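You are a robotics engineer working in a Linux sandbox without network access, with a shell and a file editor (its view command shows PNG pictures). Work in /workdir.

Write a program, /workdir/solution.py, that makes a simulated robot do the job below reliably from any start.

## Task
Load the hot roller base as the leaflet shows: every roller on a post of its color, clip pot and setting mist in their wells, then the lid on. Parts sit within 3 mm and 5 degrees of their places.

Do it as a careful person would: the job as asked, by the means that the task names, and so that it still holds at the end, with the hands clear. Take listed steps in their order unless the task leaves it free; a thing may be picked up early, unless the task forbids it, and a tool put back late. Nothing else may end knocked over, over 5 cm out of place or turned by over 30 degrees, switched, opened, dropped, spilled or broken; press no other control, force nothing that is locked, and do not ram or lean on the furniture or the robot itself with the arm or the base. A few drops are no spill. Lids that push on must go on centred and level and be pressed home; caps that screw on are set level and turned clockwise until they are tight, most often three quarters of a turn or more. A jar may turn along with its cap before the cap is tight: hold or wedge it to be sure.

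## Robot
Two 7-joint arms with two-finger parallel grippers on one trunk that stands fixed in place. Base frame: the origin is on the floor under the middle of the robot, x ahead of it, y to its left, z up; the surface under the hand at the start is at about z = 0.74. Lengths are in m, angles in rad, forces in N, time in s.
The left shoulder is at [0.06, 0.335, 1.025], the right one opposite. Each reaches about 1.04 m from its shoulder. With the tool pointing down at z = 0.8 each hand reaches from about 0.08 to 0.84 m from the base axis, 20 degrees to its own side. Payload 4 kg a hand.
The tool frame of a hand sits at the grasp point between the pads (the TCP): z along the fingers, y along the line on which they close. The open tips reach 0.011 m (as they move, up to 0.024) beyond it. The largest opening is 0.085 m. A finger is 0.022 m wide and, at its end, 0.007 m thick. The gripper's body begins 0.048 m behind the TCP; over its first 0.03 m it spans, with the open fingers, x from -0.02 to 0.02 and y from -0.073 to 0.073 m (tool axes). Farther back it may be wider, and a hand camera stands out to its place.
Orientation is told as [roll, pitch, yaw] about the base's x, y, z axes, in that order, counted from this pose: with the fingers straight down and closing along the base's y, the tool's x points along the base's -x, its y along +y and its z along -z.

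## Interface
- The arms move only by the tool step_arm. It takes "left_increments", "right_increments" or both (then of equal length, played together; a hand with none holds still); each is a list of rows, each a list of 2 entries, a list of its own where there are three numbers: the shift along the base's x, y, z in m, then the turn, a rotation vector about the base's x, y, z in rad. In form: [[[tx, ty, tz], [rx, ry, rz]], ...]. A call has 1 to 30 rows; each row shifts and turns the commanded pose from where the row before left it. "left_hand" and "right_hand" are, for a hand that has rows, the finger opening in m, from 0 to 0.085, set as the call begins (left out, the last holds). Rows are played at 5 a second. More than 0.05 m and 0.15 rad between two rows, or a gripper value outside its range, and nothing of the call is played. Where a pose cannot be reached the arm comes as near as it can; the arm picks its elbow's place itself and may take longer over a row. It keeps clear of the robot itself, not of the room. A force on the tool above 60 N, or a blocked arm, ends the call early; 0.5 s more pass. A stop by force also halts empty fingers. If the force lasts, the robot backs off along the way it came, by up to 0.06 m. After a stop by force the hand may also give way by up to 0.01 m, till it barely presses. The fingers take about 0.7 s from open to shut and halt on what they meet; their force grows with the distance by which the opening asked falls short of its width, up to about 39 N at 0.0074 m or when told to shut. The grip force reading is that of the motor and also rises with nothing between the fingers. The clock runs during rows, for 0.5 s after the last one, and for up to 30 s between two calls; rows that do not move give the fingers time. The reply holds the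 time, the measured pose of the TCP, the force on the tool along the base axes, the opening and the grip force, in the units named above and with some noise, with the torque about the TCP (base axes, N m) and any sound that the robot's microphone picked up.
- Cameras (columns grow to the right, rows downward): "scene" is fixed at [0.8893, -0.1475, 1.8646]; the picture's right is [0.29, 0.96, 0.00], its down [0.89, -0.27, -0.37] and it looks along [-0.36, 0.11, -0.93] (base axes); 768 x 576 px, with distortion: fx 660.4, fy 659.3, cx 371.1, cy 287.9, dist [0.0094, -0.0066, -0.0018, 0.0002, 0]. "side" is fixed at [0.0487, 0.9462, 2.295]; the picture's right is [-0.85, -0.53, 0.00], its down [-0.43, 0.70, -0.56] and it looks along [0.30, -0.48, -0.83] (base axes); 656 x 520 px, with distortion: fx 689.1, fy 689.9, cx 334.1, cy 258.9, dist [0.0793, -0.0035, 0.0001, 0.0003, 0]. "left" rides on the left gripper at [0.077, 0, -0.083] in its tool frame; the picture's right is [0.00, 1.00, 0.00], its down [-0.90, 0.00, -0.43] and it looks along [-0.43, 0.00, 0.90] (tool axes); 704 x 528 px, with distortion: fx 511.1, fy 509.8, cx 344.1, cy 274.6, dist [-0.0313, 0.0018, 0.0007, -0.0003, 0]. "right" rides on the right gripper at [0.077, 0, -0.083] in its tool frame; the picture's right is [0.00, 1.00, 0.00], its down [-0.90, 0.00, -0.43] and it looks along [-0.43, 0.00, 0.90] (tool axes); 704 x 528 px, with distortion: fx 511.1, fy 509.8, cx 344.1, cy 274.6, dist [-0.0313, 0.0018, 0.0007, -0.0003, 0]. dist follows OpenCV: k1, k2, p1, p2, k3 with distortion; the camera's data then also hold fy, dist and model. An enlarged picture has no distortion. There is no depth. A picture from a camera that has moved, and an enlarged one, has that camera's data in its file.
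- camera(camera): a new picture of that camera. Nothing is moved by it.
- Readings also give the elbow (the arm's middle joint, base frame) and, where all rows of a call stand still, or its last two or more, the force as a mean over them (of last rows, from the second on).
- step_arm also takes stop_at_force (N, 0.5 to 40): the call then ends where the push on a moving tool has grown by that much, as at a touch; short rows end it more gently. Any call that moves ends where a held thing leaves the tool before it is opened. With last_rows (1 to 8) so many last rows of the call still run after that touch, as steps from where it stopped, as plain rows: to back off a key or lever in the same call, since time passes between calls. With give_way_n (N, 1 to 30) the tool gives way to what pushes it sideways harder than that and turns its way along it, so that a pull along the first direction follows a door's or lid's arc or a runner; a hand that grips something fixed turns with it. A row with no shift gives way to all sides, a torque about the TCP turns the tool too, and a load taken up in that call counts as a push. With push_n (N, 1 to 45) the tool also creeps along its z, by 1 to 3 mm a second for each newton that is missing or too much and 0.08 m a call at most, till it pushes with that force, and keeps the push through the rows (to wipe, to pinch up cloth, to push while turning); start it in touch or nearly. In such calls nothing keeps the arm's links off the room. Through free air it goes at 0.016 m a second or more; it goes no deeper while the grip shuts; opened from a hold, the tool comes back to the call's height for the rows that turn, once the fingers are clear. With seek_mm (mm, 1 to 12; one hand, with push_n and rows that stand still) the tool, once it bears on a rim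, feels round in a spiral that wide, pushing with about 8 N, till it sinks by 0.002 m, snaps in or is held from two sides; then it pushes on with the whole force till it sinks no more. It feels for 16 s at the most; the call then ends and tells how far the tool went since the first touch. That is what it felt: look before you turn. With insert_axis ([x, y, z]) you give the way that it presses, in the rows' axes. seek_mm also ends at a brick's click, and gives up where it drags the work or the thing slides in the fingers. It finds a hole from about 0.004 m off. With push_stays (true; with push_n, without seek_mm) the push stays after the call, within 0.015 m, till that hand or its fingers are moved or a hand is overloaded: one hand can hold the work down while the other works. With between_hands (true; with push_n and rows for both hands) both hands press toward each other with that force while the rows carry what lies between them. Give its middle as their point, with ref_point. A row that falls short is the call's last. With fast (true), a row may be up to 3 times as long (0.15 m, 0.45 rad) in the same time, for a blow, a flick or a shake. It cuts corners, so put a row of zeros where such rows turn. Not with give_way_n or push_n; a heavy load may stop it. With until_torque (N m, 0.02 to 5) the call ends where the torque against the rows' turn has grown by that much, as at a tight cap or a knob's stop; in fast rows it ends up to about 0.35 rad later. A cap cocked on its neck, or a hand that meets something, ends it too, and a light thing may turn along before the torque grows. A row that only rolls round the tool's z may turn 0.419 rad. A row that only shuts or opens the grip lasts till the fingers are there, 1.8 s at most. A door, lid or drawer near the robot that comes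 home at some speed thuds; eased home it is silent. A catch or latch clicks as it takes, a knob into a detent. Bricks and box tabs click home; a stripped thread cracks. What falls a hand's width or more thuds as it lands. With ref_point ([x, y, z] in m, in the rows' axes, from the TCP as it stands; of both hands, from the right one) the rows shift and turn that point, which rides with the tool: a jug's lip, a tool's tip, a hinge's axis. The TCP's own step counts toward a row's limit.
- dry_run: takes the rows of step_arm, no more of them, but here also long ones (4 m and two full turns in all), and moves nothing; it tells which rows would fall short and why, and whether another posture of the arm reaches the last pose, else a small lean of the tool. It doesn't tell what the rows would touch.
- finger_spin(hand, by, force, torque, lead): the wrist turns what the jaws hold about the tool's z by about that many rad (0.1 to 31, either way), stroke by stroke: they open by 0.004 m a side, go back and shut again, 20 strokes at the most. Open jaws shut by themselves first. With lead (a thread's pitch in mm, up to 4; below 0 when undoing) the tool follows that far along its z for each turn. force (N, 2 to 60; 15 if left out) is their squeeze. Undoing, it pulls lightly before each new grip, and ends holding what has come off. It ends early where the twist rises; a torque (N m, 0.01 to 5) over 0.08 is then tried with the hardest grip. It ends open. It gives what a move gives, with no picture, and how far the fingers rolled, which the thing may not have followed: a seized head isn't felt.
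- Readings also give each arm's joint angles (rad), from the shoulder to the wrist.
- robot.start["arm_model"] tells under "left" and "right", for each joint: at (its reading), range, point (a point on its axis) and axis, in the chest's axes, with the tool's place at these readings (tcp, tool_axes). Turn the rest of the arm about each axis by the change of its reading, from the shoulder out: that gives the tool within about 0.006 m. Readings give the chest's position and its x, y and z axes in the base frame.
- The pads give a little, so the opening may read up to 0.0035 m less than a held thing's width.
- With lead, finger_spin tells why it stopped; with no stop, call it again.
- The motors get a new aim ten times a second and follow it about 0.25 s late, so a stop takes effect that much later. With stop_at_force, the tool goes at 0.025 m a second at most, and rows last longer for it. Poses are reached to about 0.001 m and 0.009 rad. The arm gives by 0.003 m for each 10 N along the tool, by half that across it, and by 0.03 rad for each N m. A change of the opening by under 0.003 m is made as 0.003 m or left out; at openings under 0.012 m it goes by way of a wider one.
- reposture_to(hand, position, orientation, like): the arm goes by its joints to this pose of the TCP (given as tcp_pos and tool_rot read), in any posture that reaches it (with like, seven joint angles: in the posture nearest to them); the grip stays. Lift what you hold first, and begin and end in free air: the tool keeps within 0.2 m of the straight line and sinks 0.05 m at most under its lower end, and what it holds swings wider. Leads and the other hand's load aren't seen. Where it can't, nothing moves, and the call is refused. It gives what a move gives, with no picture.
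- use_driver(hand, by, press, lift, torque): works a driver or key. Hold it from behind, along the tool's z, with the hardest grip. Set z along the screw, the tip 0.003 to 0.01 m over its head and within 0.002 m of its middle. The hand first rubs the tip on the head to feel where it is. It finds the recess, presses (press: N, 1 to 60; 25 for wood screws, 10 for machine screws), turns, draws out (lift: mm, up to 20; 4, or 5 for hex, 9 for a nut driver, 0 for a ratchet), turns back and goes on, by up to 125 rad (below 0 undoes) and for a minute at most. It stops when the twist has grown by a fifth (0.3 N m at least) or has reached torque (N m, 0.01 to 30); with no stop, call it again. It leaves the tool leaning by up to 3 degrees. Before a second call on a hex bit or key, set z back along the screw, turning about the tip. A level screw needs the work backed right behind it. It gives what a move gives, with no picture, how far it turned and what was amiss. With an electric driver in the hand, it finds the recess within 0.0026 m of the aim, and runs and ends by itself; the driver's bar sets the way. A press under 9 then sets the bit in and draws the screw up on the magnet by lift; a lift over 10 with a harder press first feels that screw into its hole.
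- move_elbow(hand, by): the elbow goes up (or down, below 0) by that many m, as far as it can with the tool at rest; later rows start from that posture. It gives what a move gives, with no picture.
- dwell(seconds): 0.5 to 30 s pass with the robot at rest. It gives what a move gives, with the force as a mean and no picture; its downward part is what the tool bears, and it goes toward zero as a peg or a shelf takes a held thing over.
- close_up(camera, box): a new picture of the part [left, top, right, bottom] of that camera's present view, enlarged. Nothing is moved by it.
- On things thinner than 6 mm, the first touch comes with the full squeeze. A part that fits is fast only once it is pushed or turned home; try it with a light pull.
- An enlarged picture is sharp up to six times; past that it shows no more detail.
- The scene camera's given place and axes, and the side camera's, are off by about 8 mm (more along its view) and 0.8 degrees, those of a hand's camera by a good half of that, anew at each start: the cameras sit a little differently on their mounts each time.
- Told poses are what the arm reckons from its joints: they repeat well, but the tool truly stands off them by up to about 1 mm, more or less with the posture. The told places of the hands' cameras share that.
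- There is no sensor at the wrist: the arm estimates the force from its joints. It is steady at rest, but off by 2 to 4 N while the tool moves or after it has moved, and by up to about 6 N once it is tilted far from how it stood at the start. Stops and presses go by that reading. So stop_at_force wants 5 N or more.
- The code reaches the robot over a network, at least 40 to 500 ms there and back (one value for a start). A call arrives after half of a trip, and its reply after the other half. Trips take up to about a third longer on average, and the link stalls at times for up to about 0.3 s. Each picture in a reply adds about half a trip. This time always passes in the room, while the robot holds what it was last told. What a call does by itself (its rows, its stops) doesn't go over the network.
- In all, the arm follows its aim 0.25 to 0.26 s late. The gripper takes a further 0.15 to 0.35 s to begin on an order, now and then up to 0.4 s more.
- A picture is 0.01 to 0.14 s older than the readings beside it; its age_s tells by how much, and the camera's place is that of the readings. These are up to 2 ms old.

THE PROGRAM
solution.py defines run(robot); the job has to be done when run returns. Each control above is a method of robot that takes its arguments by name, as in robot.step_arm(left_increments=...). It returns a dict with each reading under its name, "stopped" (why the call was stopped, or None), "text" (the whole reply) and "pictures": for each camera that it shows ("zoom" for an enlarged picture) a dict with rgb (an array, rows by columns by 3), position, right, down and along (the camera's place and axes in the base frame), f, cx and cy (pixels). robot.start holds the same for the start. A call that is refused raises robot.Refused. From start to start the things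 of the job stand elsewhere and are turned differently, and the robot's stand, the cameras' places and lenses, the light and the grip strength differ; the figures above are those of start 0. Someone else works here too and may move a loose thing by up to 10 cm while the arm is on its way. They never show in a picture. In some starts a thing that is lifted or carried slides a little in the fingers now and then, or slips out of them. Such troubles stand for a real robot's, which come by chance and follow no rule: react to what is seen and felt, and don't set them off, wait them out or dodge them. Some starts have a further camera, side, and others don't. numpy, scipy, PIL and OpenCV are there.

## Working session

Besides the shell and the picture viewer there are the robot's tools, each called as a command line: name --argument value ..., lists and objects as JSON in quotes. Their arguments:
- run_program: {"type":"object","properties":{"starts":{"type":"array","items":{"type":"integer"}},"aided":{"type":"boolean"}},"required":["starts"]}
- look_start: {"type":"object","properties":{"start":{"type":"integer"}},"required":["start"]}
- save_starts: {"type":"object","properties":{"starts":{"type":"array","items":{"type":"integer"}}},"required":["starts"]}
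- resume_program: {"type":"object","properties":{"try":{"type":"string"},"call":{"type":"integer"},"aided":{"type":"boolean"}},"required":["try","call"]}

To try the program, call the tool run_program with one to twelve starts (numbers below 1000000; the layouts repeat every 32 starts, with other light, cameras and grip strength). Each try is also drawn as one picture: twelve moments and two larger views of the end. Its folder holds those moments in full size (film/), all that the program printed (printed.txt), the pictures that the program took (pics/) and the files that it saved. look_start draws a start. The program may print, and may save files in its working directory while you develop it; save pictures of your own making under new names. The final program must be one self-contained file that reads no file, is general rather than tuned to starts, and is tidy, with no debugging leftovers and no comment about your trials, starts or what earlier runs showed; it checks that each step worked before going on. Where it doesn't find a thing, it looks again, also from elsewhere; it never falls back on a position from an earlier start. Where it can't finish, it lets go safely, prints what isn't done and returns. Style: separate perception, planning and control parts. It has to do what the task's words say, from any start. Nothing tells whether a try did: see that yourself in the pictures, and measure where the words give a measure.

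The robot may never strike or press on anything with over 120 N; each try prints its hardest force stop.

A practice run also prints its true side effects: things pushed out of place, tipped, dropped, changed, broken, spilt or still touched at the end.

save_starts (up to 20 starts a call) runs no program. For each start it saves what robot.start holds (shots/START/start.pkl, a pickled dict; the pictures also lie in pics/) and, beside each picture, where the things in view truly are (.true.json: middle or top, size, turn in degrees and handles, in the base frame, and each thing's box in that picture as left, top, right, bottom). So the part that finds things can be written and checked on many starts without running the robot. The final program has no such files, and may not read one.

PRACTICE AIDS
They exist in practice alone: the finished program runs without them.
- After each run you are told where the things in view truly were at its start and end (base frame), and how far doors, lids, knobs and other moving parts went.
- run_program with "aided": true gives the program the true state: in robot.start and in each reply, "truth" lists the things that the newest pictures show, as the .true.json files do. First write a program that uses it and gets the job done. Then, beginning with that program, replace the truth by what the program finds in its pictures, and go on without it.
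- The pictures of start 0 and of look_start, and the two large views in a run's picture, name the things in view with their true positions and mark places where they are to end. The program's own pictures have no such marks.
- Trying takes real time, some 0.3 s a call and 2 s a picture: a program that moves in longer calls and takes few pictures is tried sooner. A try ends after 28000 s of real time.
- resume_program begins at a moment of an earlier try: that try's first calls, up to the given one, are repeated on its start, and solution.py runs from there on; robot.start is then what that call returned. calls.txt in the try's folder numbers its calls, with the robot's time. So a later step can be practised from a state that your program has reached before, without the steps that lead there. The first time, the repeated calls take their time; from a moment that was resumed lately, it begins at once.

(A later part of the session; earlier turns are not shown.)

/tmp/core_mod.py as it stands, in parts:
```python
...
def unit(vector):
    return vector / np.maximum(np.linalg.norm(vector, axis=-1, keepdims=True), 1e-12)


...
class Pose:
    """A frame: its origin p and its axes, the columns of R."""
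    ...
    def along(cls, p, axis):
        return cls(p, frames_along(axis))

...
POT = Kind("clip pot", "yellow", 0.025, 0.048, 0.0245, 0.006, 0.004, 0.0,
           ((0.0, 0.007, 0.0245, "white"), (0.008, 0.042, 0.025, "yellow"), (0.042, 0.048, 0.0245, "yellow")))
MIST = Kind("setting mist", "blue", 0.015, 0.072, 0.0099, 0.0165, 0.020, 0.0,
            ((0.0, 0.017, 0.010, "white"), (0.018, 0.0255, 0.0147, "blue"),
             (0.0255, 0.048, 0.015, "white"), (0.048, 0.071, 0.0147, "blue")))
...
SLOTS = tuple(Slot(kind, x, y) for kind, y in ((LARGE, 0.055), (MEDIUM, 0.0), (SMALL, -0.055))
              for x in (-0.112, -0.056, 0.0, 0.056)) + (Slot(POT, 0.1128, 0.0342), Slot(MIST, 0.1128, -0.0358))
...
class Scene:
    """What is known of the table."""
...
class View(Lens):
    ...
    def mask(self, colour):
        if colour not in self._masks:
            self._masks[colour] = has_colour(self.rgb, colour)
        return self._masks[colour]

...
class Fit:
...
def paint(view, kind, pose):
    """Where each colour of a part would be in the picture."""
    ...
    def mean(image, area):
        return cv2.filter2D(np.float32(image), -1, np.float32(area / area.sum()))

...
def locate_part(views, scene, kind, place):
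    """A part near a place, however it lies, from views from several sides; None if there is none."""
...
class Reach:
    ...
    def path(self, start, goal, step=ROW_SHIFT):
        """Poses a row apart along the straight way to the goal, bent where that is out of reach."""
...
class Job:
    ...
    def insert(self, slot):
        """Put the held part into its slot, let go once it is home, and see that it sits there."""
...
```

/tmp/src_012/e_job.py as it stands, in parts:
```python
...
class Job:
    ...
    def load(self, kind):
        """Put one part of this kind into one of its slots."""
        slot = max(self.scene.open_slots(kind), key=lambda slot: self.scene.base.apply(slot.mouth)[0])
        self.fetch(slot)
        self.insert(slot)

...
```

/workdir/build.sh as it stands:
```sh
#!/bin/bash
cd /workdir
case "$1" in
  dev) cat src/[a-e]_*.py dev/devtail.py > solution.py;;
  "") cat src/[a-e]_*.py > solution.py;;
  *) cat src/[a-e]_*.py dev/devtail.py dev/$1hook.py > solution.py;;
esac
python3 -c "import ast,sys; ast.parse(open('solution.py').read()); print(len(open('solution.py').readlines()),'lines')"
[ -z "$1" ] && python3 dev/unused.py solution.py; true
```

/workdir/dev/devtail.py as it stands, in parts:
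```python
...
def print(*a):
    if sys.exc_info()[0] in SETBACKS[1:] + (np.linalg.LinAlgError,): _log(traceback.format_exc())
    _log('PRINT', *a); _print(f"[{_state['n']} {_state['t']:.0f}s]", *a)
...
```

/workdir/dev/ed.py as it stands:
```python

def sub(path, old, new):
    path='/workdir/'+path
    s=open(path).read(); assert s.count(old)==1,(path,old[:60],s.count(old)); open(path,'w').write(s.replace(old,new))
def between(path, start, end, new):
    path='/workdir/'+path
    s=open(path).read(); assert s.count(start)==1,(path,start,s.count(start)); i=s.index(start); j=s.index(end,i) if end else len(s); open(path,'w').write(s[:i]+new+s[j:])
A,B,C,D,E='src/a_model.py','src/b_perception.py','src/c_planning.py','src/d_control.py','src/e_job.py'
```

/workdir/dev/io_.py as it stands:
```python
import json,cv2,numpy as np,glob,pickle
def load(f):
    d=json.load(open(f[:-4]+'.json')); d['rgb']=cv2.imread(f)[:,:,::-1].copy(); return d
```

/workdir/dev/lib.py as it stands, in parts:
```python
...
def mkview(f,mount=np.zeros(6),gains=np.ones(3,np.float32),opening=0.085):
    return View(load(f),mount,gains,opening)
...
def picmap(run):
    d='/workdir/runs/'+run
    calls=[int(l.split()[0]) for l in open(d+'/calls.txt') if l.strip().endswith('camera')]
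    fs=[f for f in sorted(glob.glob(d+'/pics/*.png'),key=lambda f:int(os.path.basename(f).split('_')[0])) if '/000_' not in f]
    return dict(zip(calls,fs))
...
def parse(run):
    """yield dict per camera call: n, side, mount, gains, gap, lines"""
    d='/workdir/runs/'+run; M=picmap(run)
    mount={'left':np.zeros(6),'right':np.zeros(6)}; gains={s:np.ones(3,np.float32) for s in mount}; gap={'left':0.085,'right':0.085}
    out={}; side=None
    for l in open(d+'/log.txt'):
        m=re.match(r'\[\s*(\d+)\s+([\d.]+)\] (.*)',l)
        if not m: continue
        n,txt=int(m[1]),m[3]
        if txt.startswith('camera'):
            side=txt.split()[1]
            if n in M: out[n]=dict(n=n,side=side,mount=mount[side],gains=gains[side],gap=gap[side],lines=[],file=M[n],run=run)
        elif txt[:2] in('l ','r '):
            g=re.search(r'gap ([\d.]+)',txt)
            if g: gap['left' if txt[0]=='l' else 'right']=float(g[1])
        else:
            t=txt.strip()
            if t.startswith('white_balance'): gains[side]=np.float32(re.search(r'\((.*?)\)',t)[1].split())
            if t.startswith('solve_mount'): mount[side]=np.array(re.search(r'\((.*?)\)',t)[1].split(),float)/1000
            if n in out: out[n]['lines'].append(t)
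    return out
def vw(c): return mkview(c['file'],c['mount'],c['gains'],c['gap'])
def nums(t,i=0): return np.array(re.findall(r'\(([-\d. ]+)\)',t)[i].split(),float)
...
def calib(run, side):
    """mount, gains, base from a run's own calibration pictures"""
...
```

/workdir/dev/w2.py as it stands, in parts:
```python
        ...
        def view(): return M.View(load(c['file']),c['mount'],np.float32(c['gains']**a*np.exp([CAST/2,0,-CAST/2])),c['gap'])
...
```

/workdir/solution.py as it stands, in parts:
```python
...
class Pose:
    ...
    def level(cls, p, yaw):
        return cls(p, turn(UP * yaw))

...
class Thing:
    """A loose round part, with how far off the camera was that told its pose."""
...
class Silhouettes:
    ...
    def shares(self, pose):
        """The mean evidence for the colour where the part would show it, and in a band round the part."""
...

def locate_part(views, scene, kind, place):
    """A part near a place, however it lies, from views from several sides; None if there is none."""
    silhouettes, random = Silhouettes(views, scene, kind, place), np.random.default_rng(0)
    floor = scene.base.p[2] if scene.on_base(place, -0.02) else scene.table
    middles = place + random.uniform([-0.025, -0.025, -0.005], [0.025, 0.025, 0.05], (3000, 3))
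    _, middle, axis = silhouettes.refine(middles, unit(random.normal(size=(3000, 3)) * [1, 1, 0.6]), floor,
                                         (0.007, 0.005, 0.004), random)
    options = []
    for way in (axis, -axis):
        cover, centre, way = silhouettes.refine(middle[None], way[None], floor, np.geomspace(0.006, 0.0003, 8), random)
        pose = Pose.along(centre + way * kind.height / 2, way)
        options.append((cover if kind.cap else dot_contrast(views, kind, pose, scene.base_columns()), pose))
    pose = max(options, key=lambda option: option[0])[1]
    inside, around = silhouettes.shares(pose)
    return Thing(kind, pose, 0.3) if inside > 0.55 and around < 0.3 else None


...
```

View /workdir/dev/t.png

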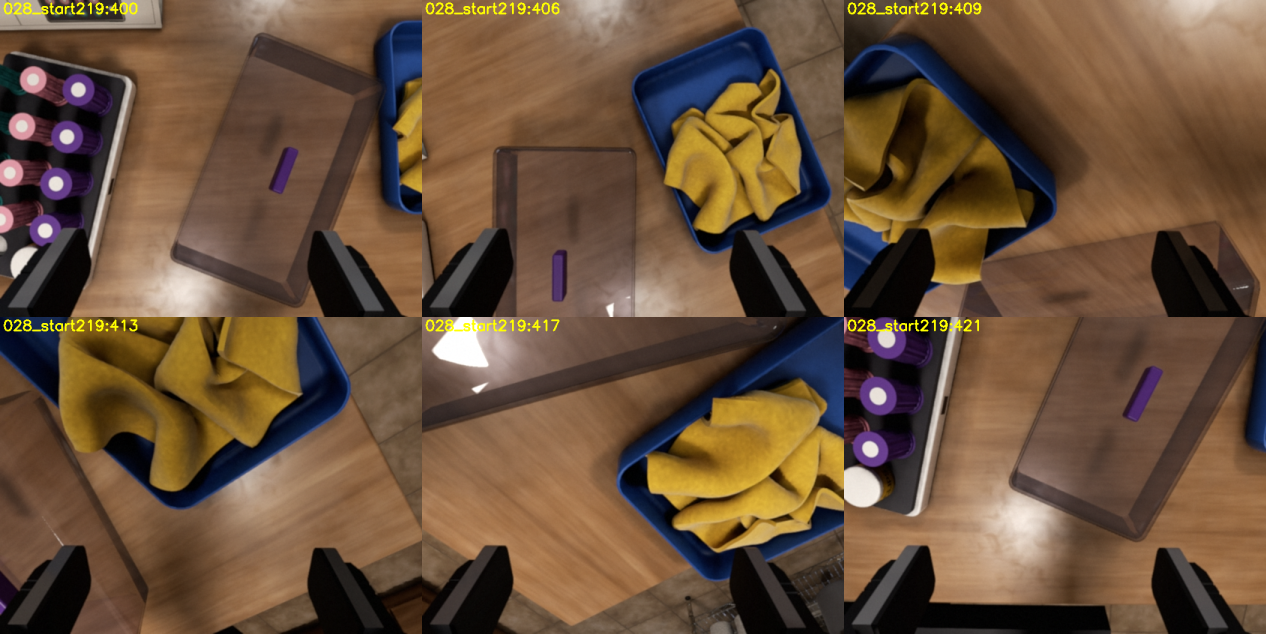

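```bash
cd /workdir; cat > dev/k6.py <<'EOF'
import sys; sys.path.insert(0,'/workdir/dev')
from lib import *
def white(views,kind,pose):
    w=np.concatenate([v.mask("white")[paint(v,kind,pose)["white"]&(v.free>0)] for v in views]); return (round(float(w.mean()),2) if len(w) else None),len(w)
for f in sorted(glob.glob('runs/*/log.txt')):
    run=f.split('/')[1]
    t=open(f).read()
    if not re.search(r'locate_part (setting mist|clip pot).*mid',t): continue
    try: C=parse(run)
    except Exception as e: print(run,'skip'); continue
    ns=sorted(C)
    for i,n in enumerate(ns):
        for l in C[n]['lines']:
            if re.match(r'locate_part (setting mist|clip pot).*mid',l):
                kind=POT if 'pot' in l else MIST; mid=nums(l,1)/1000; ax=unit(nums(l,2))
                print(run,n,kind.name,np.round(mid*1000),np.round(ax,1),white([vw(C[k]) for k in ns[i-2:i+1]],kind,Pose.along(mid+ax*kind.height/2,ax)),flush=True)
run='028_start219'; m,g,(bp,bR)=calib(run,'right'); M=picmap(run); sc=Scene(Pose(bp,bR),filled=set(SLOTS[:13]))
for ns in ((409,413,417),(432,436,440),(451,455,459),(470,474,478)):
    V=[mkview(M[n],m,g) for n in ns]
    A=sum(np.eye(3)-np.outer(v.pose.axis,v.pose.axis) for v in V); b=sum((np.eye(3)-np.outer(v.pose.axis,v.pose.axis))@v.pose.p for v in V); pl=np.linalg.solve(A,b)
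    th=locate_part(V,sc,MIST,pl); print('BIN',ns,np.round(pl*1000),None if th is None else (np.round(th.middle*1000),white(V,MIST,th.pose)))
EOF
export OMP_NUM_THREADS=1 OPENBLAS_NUM_THREADS=1; timeout 560 python3 dev/k6.py
```

```text
013_start38 559 clip pot [619. 382. 767.] [ 0.5 -0.9 -0. ] (0.89, 5574)
013_start38 573 clip pot [619. 383. 767.] [ 0.6 -0.8 -0.1] (0.85, 6385)
013_start38 596 clip pot [649. 247. 770.] [ 1.  -0.1 -0.2] (0.96, 3662)
013_start38 619 clip pot [645. 365. 770.] [ 1.   0.1 -0.2] (0.94, 3869)
013_start38 642 clip pot [445. -13. 769.] [ 0.7 -0.7 -0.2] (0.94, 5993)
013_start38 671 clip pot [444.  -9. 769.] [ 0.8 -0.6 -0.2] (0.91, 5136)
013_start38 694 clip pot [646. 249. 770.] [ 1.  -0.1 -0.2] (0.95, 3979)
013_start38 717 clip pot [444. -20. 768.] [ 0.7 -0.6 -0.1] (0.96, 6112)
013_start38 785 setting mist [795. 176. 755.] [-1.  0. -0.] (0.96, 7765)
013_start38 825 setting mist [796. 178. 762.] [-1.  -0.  -0.2] (0.97, 8080)
013_start38 848 setting mist [620. 225. 759.] [ 0.6  0.8 -0. ] (0.96, 7955)
013_start38 879 setting mist [499. 264. 756.] [ 1.  0. -0.] (0.94, 9821)
013_start38 908 setting mist [645. 226. 758.] [ 1.  -0.2 -0. ] (0.94, 9581)
013_start38 931 setting mist [641. 324. 758.] [ 1.  0. -0.] (0.93, 10234)
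013_start41 690 clip pot [753.  30. 770.] [ 0.2 -0.  -1. ] (0.07, 659)
013_start41 711 clip pot [753.  30. 770.] [ 0.2 -0.1 -1. ] (0.11, 764)
013_start41 730 clip pot [752.  29. 771.] [ 0.1 -0.  -1. ] (0.09, 620)
013_start41 751 clip pot [752.  29. 770.] [ 0.2 -0.1 -1. ] (0.12, 629)
015_start32 632 setting mist [693.  67. 756.] [-0.3 -0.9  0. ] (0.98, 7464)
015_start32 664 setting mist [ 379. -210.  756.] [-1.  -0.3  0. ] (0.97, 9481)
015_start41 821 setting mist [599. 101. 802.] [-0. -1.  0.] (0.86, 6650)
015_start41 844 setting mist [599. 101. 802.] [-0. -1.  0.] (0.83, 6508)
015_start41 868 setting mist [601. 100. 802.] [ 0.1 -1.   0. ] (0.75, 6170)
015_start41 888 setting mist [599. 100. 802.] [-0. -1.  0.] (0.82, 5479)
015_start41 919 setting mist [496. 328. 755.] [0.7 0.7 0. ] (0.96, 8581)
015_start43 1420 clip pot [809. 427. 766.] [1.  0.1 0. ] (0.94, 2944)
015_start43 1452 clip pot [578. 448. 769.] [ 0.9  0.4 -0. ] (1.0, 5377)
015_start43 1533 setting mist [302. 165. 756.] [-1.  -0.3  0. ] (0.97, 8395)
015_start43 1565 setting mist [534. 404. 761.] [ 0.9 -0.5  0. ] (0.97, 9381)
018_start103 353 setting mist [666. 156. 756.] [ 0.2 -1.  -0. ] (0.96, 9919)
018_start103 386 setting mist [480. 169. 756.] [-0.9 -0.5  0. ] (0.95, 8001)
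024_start48 358 setting mist [838. 300. 758.] [ 0. -1. -0.] (0.96, 7768)
024_start48 390 setting mist [481. 207. 756.] [-0.6 -0.8  0. ] (0.96, 9618)
BIN (409, 413, 417) [ 462. -660.  748.] (array([ 469., -675.,  759.]), (0.05, 7858))
BIN (432, 436, 440) [ 472. -702.  747.] (array([ 467., -678.,  758.]), (0.04, 8199))
BIN (451, 455, 459) [ 472. -702.  747.] (array([ 467., -678.,  758.]), (0.05, 7878))
BIN (470, 474, 478) [ 471. -701.  748.] (array([ 467., -678.,  758.]), (0.04, 8758))
```

```bash
cd /workdir; python3 - <<'EOF'
import sys; sys.path.insert(0,'dev')
from ed import *
sub(B,'''def locate_part(views, scene, kind, place):
''','''def shows_label(views, kind, pose):
    """Whether a part's white label and cap are where they should be."""
    white = np.concatenate([view.mask("white")[paint(view, kind, pose)["white"] & (view.free > 0)] for view in views])
    return white.sum() > 0.35 * len(white)


def locate_part(views, scene, kind, place):
''')
sub(B,'''    inside, around = silhouettes.shares(pose)
    return Thing(kind, pose, 0.3)''','''    # A piece of a blue bin has the mist's colour, but not its label.
    if kind is MIST and not shows_label(views, kind, pose):
        return None
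    inside, around = silhouettes.shares(pose)
    return Thing(kind, pose, 0.3)''')
EOF
./build.sh; awk 'length>120' solution.py | wc -l; cp solution.py /tmp/solution_v4.py; md5sum solution.py
cat > dev/k7.py <<'EOF'
import sys; sys.path.insert(0,'/workdir/dev')
from lib import *
run='028_start219'; m,g,(bp,bR)=calib(run,'right'); M=picmap(run); sc=Scene(Pose(bp,bR),filled=set(SLOTS[:13]))
def aim(V):
    A=sum(np.eye(3)-np.outer(v.pose.axis,v.pose.axis) for v in V); return np.linalg.solve(A,sum((np.eye(3)-np.outer(v.pose.axis,v.pose.axis))@v.pose.p for v in V))
for ns in ((409,413,417),(432,436,440),(451,455,459)):
    V=[mkview(M[n],m,g) for n in ns]; print('bin',locate_part(V,sc,MIST,aim(V)))
for run,n in (('024_start48',358),('024_start48',390),('018_start103',353),('015_start32',664)):
    C=parse(run); ns=sorted(C); i=ns.index(n); V=[vw(C[k]) for k in ns[i-2:i+1]]
    l=[l for c in C.values() for l in c['lines'] if l.startswith('solve_mount')][-1]
    sc=Scene(Pose.level(nums(l,1)/1000,np.radians(float(l.split(')')[2].split()[0]))),filled=set(SLOTS[:13]))
    t=locate_part(V,sc,MIST,aim(V)); print(run,n,None if t is None else np.round(t.middle*1000))
EOF
python3 dev/k7.py
```

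```text
2409 lines
0
449d980d606cdf3c7705455d3798174c  solution.py
bin None
bin None
bin None
024_start48 358 [838. 300. 758.]
024_start48 390 [481. 207. 755.]
018_start103 353 [666. 156. 756.]
015_start32 664 [ 379. -211.  756.]
```

resume_program --try "028_start219" --call 369

```text
start 219: the program ran to its end; ended at 2485 s after 796 calls; force stops 0; side effects: hr spray on the floor; picture: runs/029_start219/film.png
truly, at the start (base frame, m): hot roller base middle [0.546, -0.134, 0.787], turned 164.0 degrees; large hot roller middle [0.587, 0.236, 0.775], turned -90.0 degrees; large hot roller middle [0.446, 0.263, 0.771], turned 73.0 degrees; large hot roller middle [0.666, 0.161, 0.775], turned -11.0 degrees; large hot roller middle [0.587, 0.352, 0.775], turned -90.0 degrees; medium hot roller middle [0.657, 0.106, 0.771], turned 15.0 degrees; medium hot roller middle [0.527, 0.178, 0.775], turned -90.0 degrees; medium hot roller middle [0.422, 0.159, 0.771], turned -78.0 degrees; medium hot roller middle [0.42, 0.363, 0.771], turned -16.0 degrees; small hot roller middle [0.524, 0.342, 0.775], turned -26.0 degrees; small hot roller middle [0.647, 0.352, 0.775], turned -90.0 degrees; small hot roller middle [0.587, 0.294, 0.775], turned -90.0 degrees; small hot roller middle [0.588, 0.107, 0.771], turned -75.0 degrees; clip pot middle [0.713, 0.315, 0.768], turned -90.0 degrees; setting mist middle [0.737, 0.248, 0.78], turned 117.0 degrees; roller set lid middle [0.535, -0.454, 0.794], turned -24.0 degrees
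truly, at the end (base frame, m): hot roller base middle [0.546, -0.134, 0.787], turned 164.0 degrees; large hot roller middle [0.64, -0.218, 0.817], turned -125.0 degrees; large hot roller middle [0.585, -0.203, 0.817], turned -3.0 degrees; large hot roller middle [0.46, 0.069, 0.771], turned -12.0 degrees; large hot roller middle [0.532, -0.188, 0.817], turned -179.0 degrees; medium hot roller middle [0.6, -0.15, 0.817], turned -30.0 degrees; medium hot roller middle [0.654, -0.165, 0.817], turned -142.0 degrees; medium hot roller middle [0.527, -0.29, 0.771], turned -35.0 degrees; medium hot roller middle [0.531, 0.272, 0.775], turned 1.0 degrees; small hot roller middle [0.508, -0.066, 0.817], turned -83.0 degrees; small hot roller middle [0.67, -0.112, 0.817], turned -147.0 degrees; small hot roller middle [0.562, -0.081, 0.817], turned -141.0 degrees; small hot roller middle [0.616, -0.096, 0.817], turned -79.0 degrees; clip pot middle [0.428, -0.136, 0.798], turned -126.0 degrees; setting mist middle [0.173, 0.248, 0.015], turned 161.0 degrees; roller set lid middle [0.535, -0.454, 0.794], turned -24.0 degrees
setting up the right camera: too few views show the base; trying again
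the large roller: the base has been moved; trying again
the large roller: the base has been moved; trying again
the large roller: the base is not to be seen; trying again
the large roller: the base has been moved; trying again
the large roller: the base is not to be seen; trying again
the large roller: the base has been moved; trying again
the large roller: the base has been moved; trying again
the large roller: the base has been moved; trying again
the large roller: the base is not to be seen; trying again
the large roller: the base has been moved; trying again
the large roller: the base has been moved; trying again
the large roller: the base is not to be seen; trying again
Giving up: the large roller did not work out.
Not done: 4 x large roller, 4 x medium roller, 4 x small roller, 1 x clip pot, 1 x setting mist, lid
```

run_program --starts '[222,223,224,225,226,227,228,229,230,231]'

```text
start 222: the program ran to its end; ended at 557 s after 394 calls; force stops 0; side effects: none; picture: runs/030_start222/film.png
truly, at the start (base frame, m): hot roller base middle [0.554, -0.003, 0.787], turned 18.0 degrees; large hot roller middle [0.593, 0.333, 0.775], turned -39.0 degrees; large hot roller middle [0.577, 0.394, 0.775], turned -90.0 degrees; large hot roller middle [0.697, 0.278, 0.775], turned -90.0 degrees; large hot roller middle [0.484, 0.284, 0.771], turned 9.0 degrees; medium hot roller middle [0.679, 0.224, 0.771], turned 60.0 degrees; medium hot roller middle [0.577, 0.278, 0.775], turned -90.0 degrees; medium hot roller middle [0.638, 0.47, 0.775], turned -119.0 degrees; medium hot roller middle [0.475, 0.478, 0.771], turned -13.0 degrees; small hot roller middle [0.526, 0.352, 0.771], turned -26.0 degrees; small hot roller middle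 [0.692, 0.466, 0.775], turned 119.0 degrees; small hot roller middle [0.627, 0.423, 0.775], turned 161.0 degrees; small hot roller middle [0.759, 0.26, 0.775], turned 61.0 degrees; clip pot middle [0.714, 0.398, 0.768], turned -52.0 degrees; setting mist middle [0.711, 0.33, 0.78], turned 71.0 degrees; roller set lid middle [0.58, -0.399, 0.794], turned -175.0 degrees
truly, at the end (base frame, m): hot roller base middle [0.554, -0.003, 0.787], turned 18.0 degrees; large hot roller middle [0.43, 0.015, 0.817], turned -90.0 degrees; large hot roller middle [0.485, 0.032, 0.817], turned -172.0 degrees; large hot roller middle [0.537, 0.049, 0.817], turned -146.0 degrees; large hot roller middle [0.591, 0.065, 0.817], turned -12.0 degrees; medium hot roller middle [0.607, 0.013, 0.817], turned 35.0 degrees; medium hot roller middle [0.447, -0.038, 0.817], turned -117.0 degrees; medium hot roller middle [0.554, -0.003, 0.817], turned 166.0 degrees; medium hot roller middle [0.501, -0.021, 0.817], turned -67.0 degrees; small hot roller middle [0.464, -0.09, 0.817], turned -74.0 degrees; small hot roller middle [0.625, -0.039, 0.817], turned 73.0 degrees; small hot roller middle [0.571, -0.056, 0.817], turned 114.0 degrees; small hot roller middle [0.517, -0.073, 0.817], turned 26.0 degrees; clip pot middle [0.651, 0.064, 0.798], turned -22.0 degrees; setting mist middle [0.672, -0.004, 0.81], turned 73.0 degrees; roller set lid middle [0.555, -0.003, 0.828], turned -163.0 degrees
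The base is loaded and the lid is on.

start 223: the program ran to its end; ended at 879 s after 487 calls; force stops 0; side effects: none; picture: runs/030_start223/film.png
truly, at the start (base frame, m): hot roller base middle [0.578, 0.067, 0.787], turned 130.0 degrees; large hot roller middle [0.448, 0.363, 0.771], turned 118.0 degrees; large hot roller middle [0.527, 0.494, 0.775], turned -90.0 degrees; large hot roller middle [0.708, 0.39, 0.775], turned 78.0 degrees; large hot roller middle [0.443, 0.548, 0.771], turned -13.0 degrees; medium hot roller middle [0.647, 0.494, 0.775], turned -90.0 degrees; medium hot roller middle [0.432, 0.438, 0.771], turned 41.0 degrees; medium hot roller middle [0.575, 0.554, 0.775], turned 144.0 degrees; medium hot roller middle [0.588, 0.436, 0.775], turned 68.0 degrees; small hot roller middle [0.527, 0.436, 0.775], turned -90.0 degrees; small hot roller middle [0.647, 0.552, 0.775], turned -90.0 degrees; small hot roller middle [0.513, 0.54, 0.775], turned -101.0 degrees; small hot roller middle [0.591, 0.314, 0.771], turned -86.0 degrees; clip pot middle [0.731, 0.519, 0.768], turned 24.0 degrees; setting mist middle [0.678, 0.313, 0.776], turned 128.0 degrees; roller set lid middle [0.614, -0.274, 0.794], turned -3.0 degrees
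truly, at the end (base frame, m): hot roller base middle [0.578, 0.067, 0.787], turned 130.0 degrees; large hot roller middle [0.536, 0.031, 0.817], turned 41.0 degrees; large hot roller middle [0.5, 0.074, 0.817], turned 170.0 degrees; large hot roller middle [0.572, -0.012, 0.817], turned 48.0 degrees; large hot roller middle [0.608, -0.055, 0.817], turned -78.0 degrees; medium hot roller middle [0.65, -0.02, 0.817], turned -86.0 degrees; medium hot roller middle [0.543, 0.109, 0.817], turned -14.0 degrees; medium hot roller middle [0.614, 0.023, 0.817], turned 122.0 degrees; medium hot roller middle [0.578, 0.066, 0.817], turned 54.0 degrees; small hot roller middle [0.621, 0.101, 0.817], turned -100.0 degrees; small hot roller middle [0.693, 0.016, 0.817], turned -106.0 degrees; small hot roller middle [0.657, 0.059, 0.817], turned -121.0 degrees; small hot roller middle [0.585, 0.144, 0.817], turned -83.0 degrees; clip pot middle [0.478, 0.132, 0.798], turned -86.0 degrees; setting mist middle [0.533, 0.177, 0.81], turned 111.0 degrees; roller set lid middle [0.578, 0.067, 0.828], turned -50.0 degrees
the clip pot: it does not go in; trying again
The base is loaded and the lid is on.

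start 224: the program ran to its end; ended at 579 s after 405 calls; force stops 0; side effects: none; picture: runs/030_start224/film.png
truly, at the start (base frame, m): hot roller base middle [0.518, -0.038, 0.787], turned -32.0 degrees; large hot roller middle [0.587, 0.286, 0.775], turned -90.0 degrees; large hot roller middle [0.527, 0.409, 0.775], turned -153.0 degrees; large hot roller middle [0.566, 0.164, 0.771], turned -171.0 degrees; large hot roller middle [0.587, 0.402, 0.775], turned -90.0 degrees; medium hot roller middle [0.647, 0.344, 0.775], turned -90.0 degrees; medium hot roller middle [0.45, 0.213, 0.771], turned 92.0 degrees; medium hot roller middle [0.455, 0.327, 0.771], turned 1.0 degrees; medium hot roller middle [0.587, 0.228, 0.775], turned -90.0 degrees; small hot roller middle [0.57, 0.335, 0.775], turned -34.0 degrees; small hot roller middle [0.647, 0.402, 0.775], turned -90.0 degrees; small hot roller middle [0.435, 0.43, 0.771], turned -164.0 degrees; small hot roller middle [0.683, 0.16, 0.771], turned 33.0 degrees; clip pot middle [0.71, 0.411, 0.768], turned -19.0 degrees; setting mist middle [0.738, 0.208, 0.78], turned 26.0 degrees; roller set lid middle [0.608, -0.381, 0.794], turned -86.0 degrees
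truly, at the end (base frame, m): hot roller base middle [0.518, -0.038, 0.787], turned -32.0 degrees; large hot roller middle [0.454, 0.069, 0.817], turned -79.0 degrees; large hot roller middle [0.548, 0.009, 0.817], turned 164.0 degrees; large hot roller middle [0.595, -0.021, 0.817], turned 174.0 degrees; large hot roller middle [0.5, 0.039, 0.817], turned -145.0 degrees; medium hot roller middle [0.517, -0.038, 0.817], turned 180.0 degrees; medium hot roller middle [0.423, 0.022, 0.817], turned 4.0 degrees; medium hot roller middle [0.471, -0.007, 0.817], turned -113.0 degrees; medium hot roller middle [0.566, -0.068, 0.817], turned -57.0 degrees; small hot roller middle [0.394, -0.024, 0.817], turned -122.0 degrees; small hot roller middle [0.536, -0.114, 0.817], turned 175.0 degrees; small hot roller middle [0.441, -0.055, 0.817], turned 116.0 degrees; small hot roller middle [0.489, -0.084, 0.817], turned 24.0 degrees; clip pot middle [0.632, -0.069, 0.798], turned -61.0 degrees; setting mist middle [0.595, -0.129, 0.81], turned -4.0 degrees; roller set lid middle [0.519, -0.038, 0.828], turned -33.0 degrees
The base is loaded and the lid is on.

start 225: the program ran to its end; ended at 615 s after 414 calls; force stops 0; side effects: none; picture: runs/030_start225/film.png
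truly, at the start (base frame, m): hot roller base middle [0.552, 0.051, 0.787], turned 159.0 degrees; large hot roller middle [0.439, 0.401, 0.771], turned 68.0 degrees; large hot roller middle [0.527, 0.444, 0.775], turned -90.0 degrees; large hot roller middle [0.619, 0.328, 0.775], turned 176.0 degrees; large hot roller middle [0.587, 0.502, 0.775], turned -90.0 degrees; medium hot roller middle [0.647, 0.444, 0.775], turned -90.0 degrees; medium hot roller middle [0.527, 0.328, 0.775], turned -90.0 degrees; medium hot roller middle [0.428, 0.537, 0.771], turned -3.0 degrees; medium hot roller middle [0.431, 0.321, 0.771], turned 32.0 degrees; small hot roller middle [0.422, 0.474, 0.771], turned 76.0 degrees; small hot roller middle [0.611, 0.4, 0.775], turned 159.0 degrees; small hot roller middle [0.548, 0.396, 0.775], turned -11.0 degrees; small hot roller middle [0.728, 0.511, 0.775], turned -18.0 degrees; clip pot middle [0.708, 0.435, 0.768], turned 171.0 degrees; setting mist middle [0.605, 0.258, 0.776], turned -115.0 degrees; roller set lid middle [0.559, -0.313, 0.794], turned -3.0 degrees
truly, at the end (base frame, m): hot roller base middle [0.552, 0.051, 0.787], turned 159.0 degrees; large hot roller middle [0.481, 0.02, 0.817], turned -19.0 degrees; large hot roller middle [0.533, -0.001, 0.817], turned -103.0 degrees; large hot roller middle [0.585, -0.02, 0.817], turned 173.0 degrees; large hot roller middle [0.637, -0.04, 0.817], turned -141.0 degrees; medium hot roller middle [0.657, 0.011, 0.817], turned -179.0 degrees; medium hot roller middle [0.553, 0.051, 0.817], turned -159.0 degrees; medium hot roller middle [0.5, 0.071, 0.817], turned -120.0 degrees; medium hot roller middle [0.605, 0.031, 0.817], turned 13.0 degrees; small hot roller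 middle [0.625, 0.083, 0.817], turned -10.0 degrees; small hot roller middle [0.572, 0.103, 0.817], turned 84.0 degrees; small hot roller middle [0.52, 0.123, 0.817], turned -82.0 degrees; small hot roller middle [0.677, 0.062, 0.817], turned -64.0 degrees; clip pot middle [0.435, 0.06, 0.798], turned 126.0 degrees; setting mist middle [0.46, 0.125, 0.81], turned -134.0 degrees; roller set lid middle [0.552, 0.052, 0.828], turned -21.0 degrees
The base is loaded and the lid is on.

start 226: the program ran to its end; ended at 525 s after 393 calls; force stops 0; side effects: none; picture: runs/030_start226/film.png
truly, at the start (base frame, m): hot roller base middle [0.498, -0.042, 0.787], turned 166.0 degrees; large hot roller middle [0.587, 0.236, 0.775], turned -90.0 degrees; large hot roller middle [0.527, 0.294, 0.775], turned -90.0 degrees; large hot roller middle [0.556, 0.121, 0.771], turned -2.0 degrees; large hot roller middle [0.587, 0.352, 0.775], turned -90.0 degrees; medium hot roller middle [0.662, 0.218, 0.775], turned -61.0 degrees; medium hot roller middle [0.43, 0.169, 0.771], turned 156.0 degrees; medium hot roller middle [0.448, 0.309, 0.771], turned -120.0 degrees; medium hot roller middle [0.574, 0.175, 0.775], turned -177.0 degrees; small hot roller middle [0.527, 0.236, 0.775], turned -90.0 degrees; small hot roller middle [0.633, 0.156, 0.775], turned 70.0 degrees; small hot roller middle [0.438, 0.245, 0.771], turned -41.0 degrees; small hot roller middle [0.744, 0.174, 0.775], turned -128.0 degrees; clip pot middle [0.731, 0.344, 0.768], turned 21.0 degrees; setting mist middle [0.735, 0.11, 0.776], turned -9.0 degrees; roller set lid middle [0.622, -0.396, 0.794], turned -78.0 degrees
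truly, at the end (base frame, m): hot roller base middle [0.498, -0.042, 0.787], turned 166.0 degrees; large hot roller middle [0.539, -0.11, 0.817], turned -88.0 degrees; large hot roller middle [0.43, -0.083, 0.817], turned 162.0 degrees; large hot roller middle [0.484, -0.096, 0.817], turned 22.0 degrees; large hot roller middle [0.593, -0.123, 0.817], turned -132.0 degrees; medium hot roller middle [0.607, -0.07, 0.817], turned -112.0 degrees; medium hot roller middle [0.443, -0.029, 0.817], turned 85.0 degrees; medium hot roller middle [0.498, -0.043, 0.817], turned 107.0 degrees; medium hot roller middle [0.552, -0.056, 0.817], turned 137.0 degrees; small hot roller middle [0.511, 0.011, 0.817], turned -133.0 degrees; small hot roller middle [0.565, -0.003, 0.817], turned 27.0 degrees; small hot roller middle [0.456, 0.024, 0.817], turned -91.0 degrees; small hot roller middle [0.62, -0.016, 0.817], turned -152.0 degrees; clip pot middle [0.38, -0.048, 0.798], turned -25.0 degrees; setting mist middle [0.397, 0.019, 0.81], turned -34.0 degrees; roller set lid middle [0.499, -0.042, 0.828], turned -14.0 degrees
The base is loaded and the lid is on.

start 227: the program ran to its end; ended at 639 s after 423 calls; force stops 0; side effects: none; picture: runs/030_start227/film.png
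truly, at the start (base frame, m): hot roller base middle [0.585, 0.12, 0.787], turned -90.0 degrees; large hot roller middle [0.446, 0.378, 0.771], turned 172.0 degrees; large hot roller middle [0.584, 0.469, 0.775], turned 93.0 degrees; large hot roller middle [0.682, 0.317, 0.771], turned -163.0 degrees; large hot roller middle [0.587, 0.552, 0.775], turned -90.0 degrees; medium hot roller middle [0.487, 0.323, 0.771], turned -2.0 degrees; medium hot roller middle [0.528, 0.393, 0.775], turned 167.0 degrees; medium hot roller middle [0.447, 0.578, 0.771], turned 147.0 degrees; medium hot roller middle [0.587, 0.378, 0.775], turned -90.0 degrees; small hot roller middle [0.452, 0.474, 0.771], turned -139.0 degrees; small hot roller middle [0.686, 0.424, 0.775], turned 84.0 degrees; small hot roller middle [0.526, 0.567, 0.775], turned 120.0 degrees; small hot roller middle [0.692, 0.368, 0.775], turned 8.0 degrees; clip pot middle [0.673, 0.559, 0.768], turned -172.0 degrees; setting mist middle [0.734, 0.451, 0.78], turned -173.0 degrees; roller set lid middle [0.572, -0.228, 0.794], turned 91.0 degrees
truly, at the end (base frame, m): hot roller base middle [0.585, 0.12, 0.787], turned -90.0 degrees; large hot roller middle [0.641, 0.176, 0.817], turned 149.0 degrees; large hot roller middle [0.641, 0.12, 0.817], turned 22.0 degrees; large hot roller middle [0.641, 0.232, 0.817], turned -159.0 degrees; large hot roller middle [0.641, 0.063, 0.817], turned -138.0 degrees; medium hot roller middle [0.586, 0.232, 0.817], turned -7.0 degrees; medium hot roller middle [0.586, 0.176, 0.817], turned 153.0 degrees; medium hot roller middle [0.586, 0.064, 0.817], turned 88.0 degrees; medium hot roller middle [0.586, 0.12, 0.817], turned -133.0 degrees; small hot roller middle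 [0.531, 0.232, 0.817], turned 175.0 degrees; small hot roller middle [0.53, 0.177, 0.817], turned 57.0 degrees; small hot roller middle [0.53, 0.064, 0.817], turned 64.0 degrees; small hot roller middle [0.531, 0.12, 0.817], turned -35.0 degrees; clip pot middle [0.619, 0.007, 0.798], turned -132.0 degrees; setting mist middle [0.549, 0.007, 0.81], turned 93.0 degrees; roller set lid middle [0.585, 0.119, 0.828], turned 90.0 degrees
the lid: it slipped out of the fingers; trying again
The base is loaded and the lid is on.

start 228: the program ran to its end; ended at 556 s after 397 calls; force stops 0; side effects: none; picture: runs/030_start228/film.png
truly, at the start (base frame, m): hot roller base middle [0.564, -0.127, 0.787], turned -144.0 degrees; large hot roller middle [0.435, 0.248, 0.771], turned 94.0 degrees; large hot roller middle [0.453, 0.402, 0.771], turned -46.0 degrees; large hot roller middle [0.727, 0.221, 0.775], turned -66.0 degrees; large hot roller middle [0.462, 0.31, 0.771], turned -44.0 degrees; medium hot roller middle [0.647, 0.344, 0.775], turned -90.0 degrees; medium hot roller middle [0.527, 0.228, 0.775], turned -90.0 degrees; medium hot roller middle [0.527, 0.402, 0.775], turned -90.0 degrees; medium hot roller middle [0.527, 0.344, 0.775], turned 18.0 degrees; small hot roller middle [0.527, 0.286, 0.775], turned -90.0 degrees; small hot roller middle [0.671, 0.284, 0.775], turned -174.0 degrees; small hot roller middle [0.586, 0.268, 0.775], turned 53.0 degrees; small hot roller middle [0.604, 0.389, 0.775], turned 173.0 degrees; clip pot middle [0.713, 0.365, 0.768], turned -90.0 degrees; setting mist middle [0.545, 0.165, 0.776], turned 109.0 degrees; roller set lid middle [0.554, -0.436, 0.794], turned -180.0 degrees
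truly, at the end (base frame, m): hot roller base middle [0.564, -0.127, 0.787], turned -144.0 degrees; large hot roller middle [0.642, -0.138, 0.817], turned 68.0 degrees; large hot roller middle [0.597, -0.172, 0.817], turned -89.0 degrees; large hot roller middle [0.687, -0.106, 0.817], turned -91.0 degrees; large hot roller middle [0.552, -0.205, 0.817], turned -69.0 degrees; medium hot roller middle [0.654, -0.061, 0.817], turned -125.0 degrees; medium hot roller middle [0.61, -0.094, 0.817], turned -60.0 degrees; medium hot roller middle [0.564, -0.128, 0.817], turned -151.0 degrees; medium hot roller middle [0.519, -0.161, 0.817], turned -25.0 degrees; small hot roller middle [0.531, -0.083, 0.817], turned -125.0 degrees; small hot roller middle [0.622, -0.016, 0.817], turned 159.0 degrees; small hot roller middle [0.576, -0.05, 0.817], turned 23.0 degrees; small hot roller middle [0.487, -0.116, 0.817], turned 125.0 degrees; clip pot middle [0.493, -0.222, 0.798], turned -85.0 degrees; setting mist middle [0.452, -0.166, 0.81], turned 117.0 degrees; roller set lid middle [0.563, -0.128, 0.828], turned -144.0 degrees
The base is loaded and the lid is on.

start 229: the program ran to its end; ended at 600 s after 397 calls; force stops 0; side effects: none; picture: runs/030_start229/film.png
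truly, at the start (base frame, m): hot roller base middle [0.567, 0.003, 0.787], turned -174.0 degrees; large hot roller middle [0.637, 0.336, 0.775], turned -90.0 degrees; large hot roller middle [0.563, 0.467, 0.775], turned -165.0 degrees; large hot roller middle [0.764, 0.214, 0.771], turned 98.0 degrees; large hot roller middle [0.476, 0.341, 0.771], turned 145.0 degrees; medium hot roller middle [0.697, 0.394, 0.775], turned -90.0 degrees; medium hot roller middle [0.577, 0.278, 0.775], turned -90.0 degrees; medium hot roller middle [0.502, 0.408, 0.771], turned -86.0 degrees; medium hot roller middle [0.637, 0.278, 0.775], turned -90.0 degrees; small hot roller middle [0.556, 0.328, 0.775], turned -38.0 degrees; small hot roller middle [0.697, 0.452, 0.775], turned -90.0 degrees; small hot roller middle [0.601, 0.4, 0.775], turned 180.0 degrees; small hot roller middle [0.697, 0.336, 0.775], turned -90.0 degrees; clip pot middle [0.763, 0.415, 0.768], turned -90.0 degrees; setting mist middle [0.773, 0.34, 0.78], turned 95.0 degrees; roller set lid middle [0.581, -0.303, 0.794], turned 179.0 degrees
truly, at the end (base frame, m): hot roller base middle [0.567, 0.003, 0.787], turned -174.0 degrees; large hot roller middle [0.518, -0.058, 0.817], turned -81.0 degrees; large hot roller middle [0.685, -0.04, 0.817], turned 149.0 degrees; large hot roller middle [0.629, -0.047, 0.817], turned 78.0 degrees; large hot roller middle [0.573, -0.052, 0.817], turned 97.0 degrees; medium hot roller middle [0.623, 0.009, 0.817], turned 179.0 degrees; medium hot roller middle [0.567, 0.002, 0.817], turned -107.0 degrees; medium hot roller middle [0.511, -0.004, 0.817], turned -139.0 degrees; medium hot roller middle [0.679, 0.014, 0.817], turned -132.0 degrees; small hot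 roller middle [0.505, 0.051, 0.817], turned -75.0 degrees; small hot roller middle [0.673, 0.07, 0.817], turned -135.0 degrees; small hot roller middle [0.56, 0.057, 0.817], turned 137.0 degrees; small hot roller middle [0.617, 0.063, 0.817], turned -126.0 degrees; clip pot middle [0.459, -0.044, 0.798], turned -100.0 degrees; setting mist middle [0.451, 0.026, 0.81], turned 57.0 degrees; roller set lid middle [0.567, 0.002, 0.828], turned -174.0 degrees
The base is loaded and the lid is on.

start 230: the program ran to its end; ended at 823 s after 583 calls; force stops 0; side effects: none; picture: runs/030_start230/film.png
truly, at the start (base frame, m): hot roller base middle [0.689, -0.057, 0.787], turned 76.0 degrees; large hot roller middle [0.687, 0.286, 0.775], turned -90.0 degrees; large hot roller middle [0.52, 0.368, 0.771], turned 66.0 degrees; large hot roller middle [0.739, 0.163, 0.771], turned -79.0 degrees; large hot roller middle [0.546, 0.285, 0.771], turned 118.0 degrees; medium hot roller middle [0.747, 0.344, 0.775], turned -90.0 degrees; medium hot roller middle [0.627, 0.228, 0.775], turned -90.0 degrees; medium hot roller middle [0.522, 0.208, 0.771], turned 39.0 degrees; medium hot roller middle [0.625, 0.383, 0.775], turned -117.0 degrees; small hot roller middle [0.642, 0.329, 0.775], turned 5.0 degrees; small hot roller middle [0.829, 0.163, 0.771], turned 8.0 degrees; small hot roller middle [0.679, 0.373, 0.775], turned -25.0 degrees; small hot roller middle [0.74, 0.256, 0.775], turned -81.0 degrees; clip pot middle [0.75, 0.411, 0.768], turned -54.0 degrees; setting mist middle [0.832, 0.303, 0.78], turned 36.0 degrees; roller set lid middle [0.644, -0.356, 0.794], turned 3.0 degrees
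truly, at the end (base frame, m): hot roller base middle [0.689, -0.057, 0.787], turned 76.0 degrees; large hot roller middle [0.65, 0.011, 0.817], turned -111.0 degrees; large hot roller middle [0.609, -0.152, 0.817], turned 2.0 degrees; large hot roller middle [0.636, -0.044, 0.817], turned -128.0 degrees; large hot roller middle [0.623, -0.098, 0.817], turned 62.0 degrees; medium hot roller middle [0.662, -0.166, 0.817], turned -101.0 degrees; medium hot roller middle [0.703, -0.002, 0.817], turned -101.0 degrees; medium hot roller middle [0.675, -0.11, 0.817], turned -2.0 degrees; medium hot roller middle [0.689, -0.056, 0.817], turned -64.0 degrees; small hot roller middle [0.729, -0.124, 0.817], turned -12.0 degrees; small hot roller middle [0.716, -0.179, 0.817], turned 7.0 degrees; small hot roller middle [0.743, -0.069, 0.817], turned -34.0 degrees; small hot roller middle [0.756, -0.015, 0.817], turned -101.0 degrees; clip pot middle [0.683, 0.06, 0.798], turned 32.0 degrees; setting mist middle [0.752, 0.045, 0.81], turned 72.0 degrees; roller set lid middle [0.689, -0.057, 0.828], turned 76.0 degrees
the clip pot: it does not go in; trying again
the setting mist: it does not go in; trying again
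The base is loaded and the lid is on.

start 231: the program ran to its end; ended at 671 s after 393 calls; force stops 0; side effects: none; picture: runs/030_start231/film.png
truly, at the start (base frame, m): hot roller base middle [0.531, -0.024, 0.787], turned -174.0 degrees; large hot roller middle [0.43, 0.361, 0.771], turned -79.0 degrees; large hot roller middle [0.541, 0.358, 0.775], turned -90.0 degrees; large hot roller middle [0.672, 0.158, 0.771], turned 133.0 degrees; large hot roller middle [0.551, 0.431, 0.775], turned -141.0 degrees; medium hot roller middle [0.65, 0.294, 0.775], turned 11.0 degrees; medium hot roller middle [0.564, 0.297, 0.775], turned 164.0 degrees; medium hot roller middle [0.439, 0.275, 0.771], turned -62.0 degrees; medium hot roller middle [0.452, 0.218, 0.771], turned 101.0 degrees; small hot roller middle [0.46, 0.413, 0.771], turned 110.0 degrees; small hot roller middle [0.648, 0.402, 0.775], turned -176.0 degrees; small hot roller middle [0.601, 0.358, 0.775], turned -90.0 degrees; small hot roller middle [0.731, 0.302, 0.775], turned -9.0 degrees; clip pot middle [0.727, 0.379, 0.768], turned -90.0 degrees; setting mist middle [0.565, 0.166, 0.776], turned -84.0 degrees; roller set lid middle [0.55, -0.311, 0.794], turned -33.0 degrees
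truly, at the end (base frame, m): hot roller base middle [0.531, -0.024, 0.787], turned -174.0 degrees; large hot roller middle [0.481, -0.085, 0.817], turned -163.0 degrees; large hot roller middle [0.593, -0.074, 0.817], turned -126.0 degrees; large hot roller middle [0.649, -0.069, 0.817], turned 115.0 degrees; large hot roller middle [0.537, -0.08, 0.817], turned 137.0 degrees; medium hot roller middle [0.643, -0.014, 0.817], turned -35.0 degrees; medium hot roller middle [0.476, -0.03, 0.817], turned 127.0 degrees; medium hot roller middle [0.588, -0.019, 0.817], turned -53.0 degrees; medium hot roller middle [0.532, -0.025, 0.817], turned 44.0 degrees; small hot roller middle [0.471, 0.025, 0.817], turned 32.0 degrees; small hot roller middle [0.582, 0.035, 0.817], turned 138.0 degrees; small hot roller middle [0.526, 0.03, 0.817], turned -131.0 degrees; small hot roller middle [0.638, 0.041, 0.817], turned -44.0 degrees; clip pot middle [0.422, -0.069, 0.798], turned -118.0 degrees; setting mist middle [0.415, 0.001, 0.81], turned -108.0 degrees; roller set lid middle [0.531, -0.025, 0.828], turned 6.0 degrees
The base is loaded and the lid is on.
```

```bash
cd /workdir; md5sum solution.py; for r in 030_start230 030_start223; do python3 - $r <<'EOF'
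import sys; sys.path.insert(0,'dev')
from lib import *
M=picmap(sys.argv[1]); print(sys.argv[1])
for n,f in M.items():
    if 305<n<(545 if '230' in sys.argv[1] else 440):
        j=json.load(open(f[:-3]+'json')); p=np.round(np.array(j['position'])*1000).astype(int); print(f"{n}:{p[0]},{p[1]},{p[2]}",end=' ')
print()
EOF
done
```

```text
449d980d606cdf3c7705455d3798174c  solution.py
030_start230
307:762,-136,1019 310:849,157,975 312:849,158,948 314:848,159,908 317:849,157,1040 319:688,-173,1040 323:736,-185,954 324:736,-185,954 328:736,-184,1021 331:784,414,958 333:784,414,930 335:783,413,894 338:783,414,1021 340:680,76,1021 342:579,-59,1022 344:681,81,1023 350:691,30,939 352:689,28,933 355:592,0,1021 357:676,84,1022 363:695,37,938 365:694,35,936 368:568,-114,1024 370:689,86,1023 375:674,37,933 377:674,37,933 380:578,0,1023 382:675,84,1023 388:694,34,936 391:569,-115,1023 401:695,130,1133 404:691,-55,1145 407:528,-140,1133 411:792,391,955 415:775,390,952 417:775,390,925 419:773,390,890 422:774,390,1016 424:675,62,1013 430:702,103,919 434:702,103,1014 437:866,301,983 439:865,301,954 441:866,300,902 444:866,300,1030 446:744,58,1029 452:763,13,942 454:762,13,942 457:598,0,1028 459:745,61,1028 465:763,13,943 467:764,13,943 470:570,-116,1028 472:745,62,1028 477:765,16,944 479:766,15,944 482:600,0,1027 484:745,61,1029 489:763,15,943 491:763,16,943 494:572,-116,1031 504:695,107,1099 508:691,-55,1145 511:546,-131,1098 516:860,282,983 518:860,284,955 520:860,284,902 523:859,284,1029 525:735,44,1030 531:785,46,933 535:785,47,1019 539:695,104,1098 543:691,-58,1145 
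030_start223
311:620,145,950 312:620,145,950 316:620,145,1018 319:765,527,958 321:764,529,930 323:764,529,894 326:764,529,1020 328:464,139,1022 334:507,120,936 336:509,117,930 339:473,23,1025 341:465,154,1020 347:489,111,932 349:490,108,929 352:536,-83,1019 354:455,145,1019 360:500,123,934 362:500,123,933 365:475,25,1020 367:481,160,1019 373:479,105,931 375:478,105,931 378:520,-90,1017 388:487,-105,1125 391:686,12,1162 394:656,220,1092 398:756,545,960 402:733,538,957 404:733,538,930 406:733,538,894 409:733,538,1022 411:472,144,1020 417:495,101,924 421:495,101,1017 424:711,311,982 426:712,312,954 428:714,312,902 431:714,312,1032 433:520,181,1033 438:567,166,936 
```

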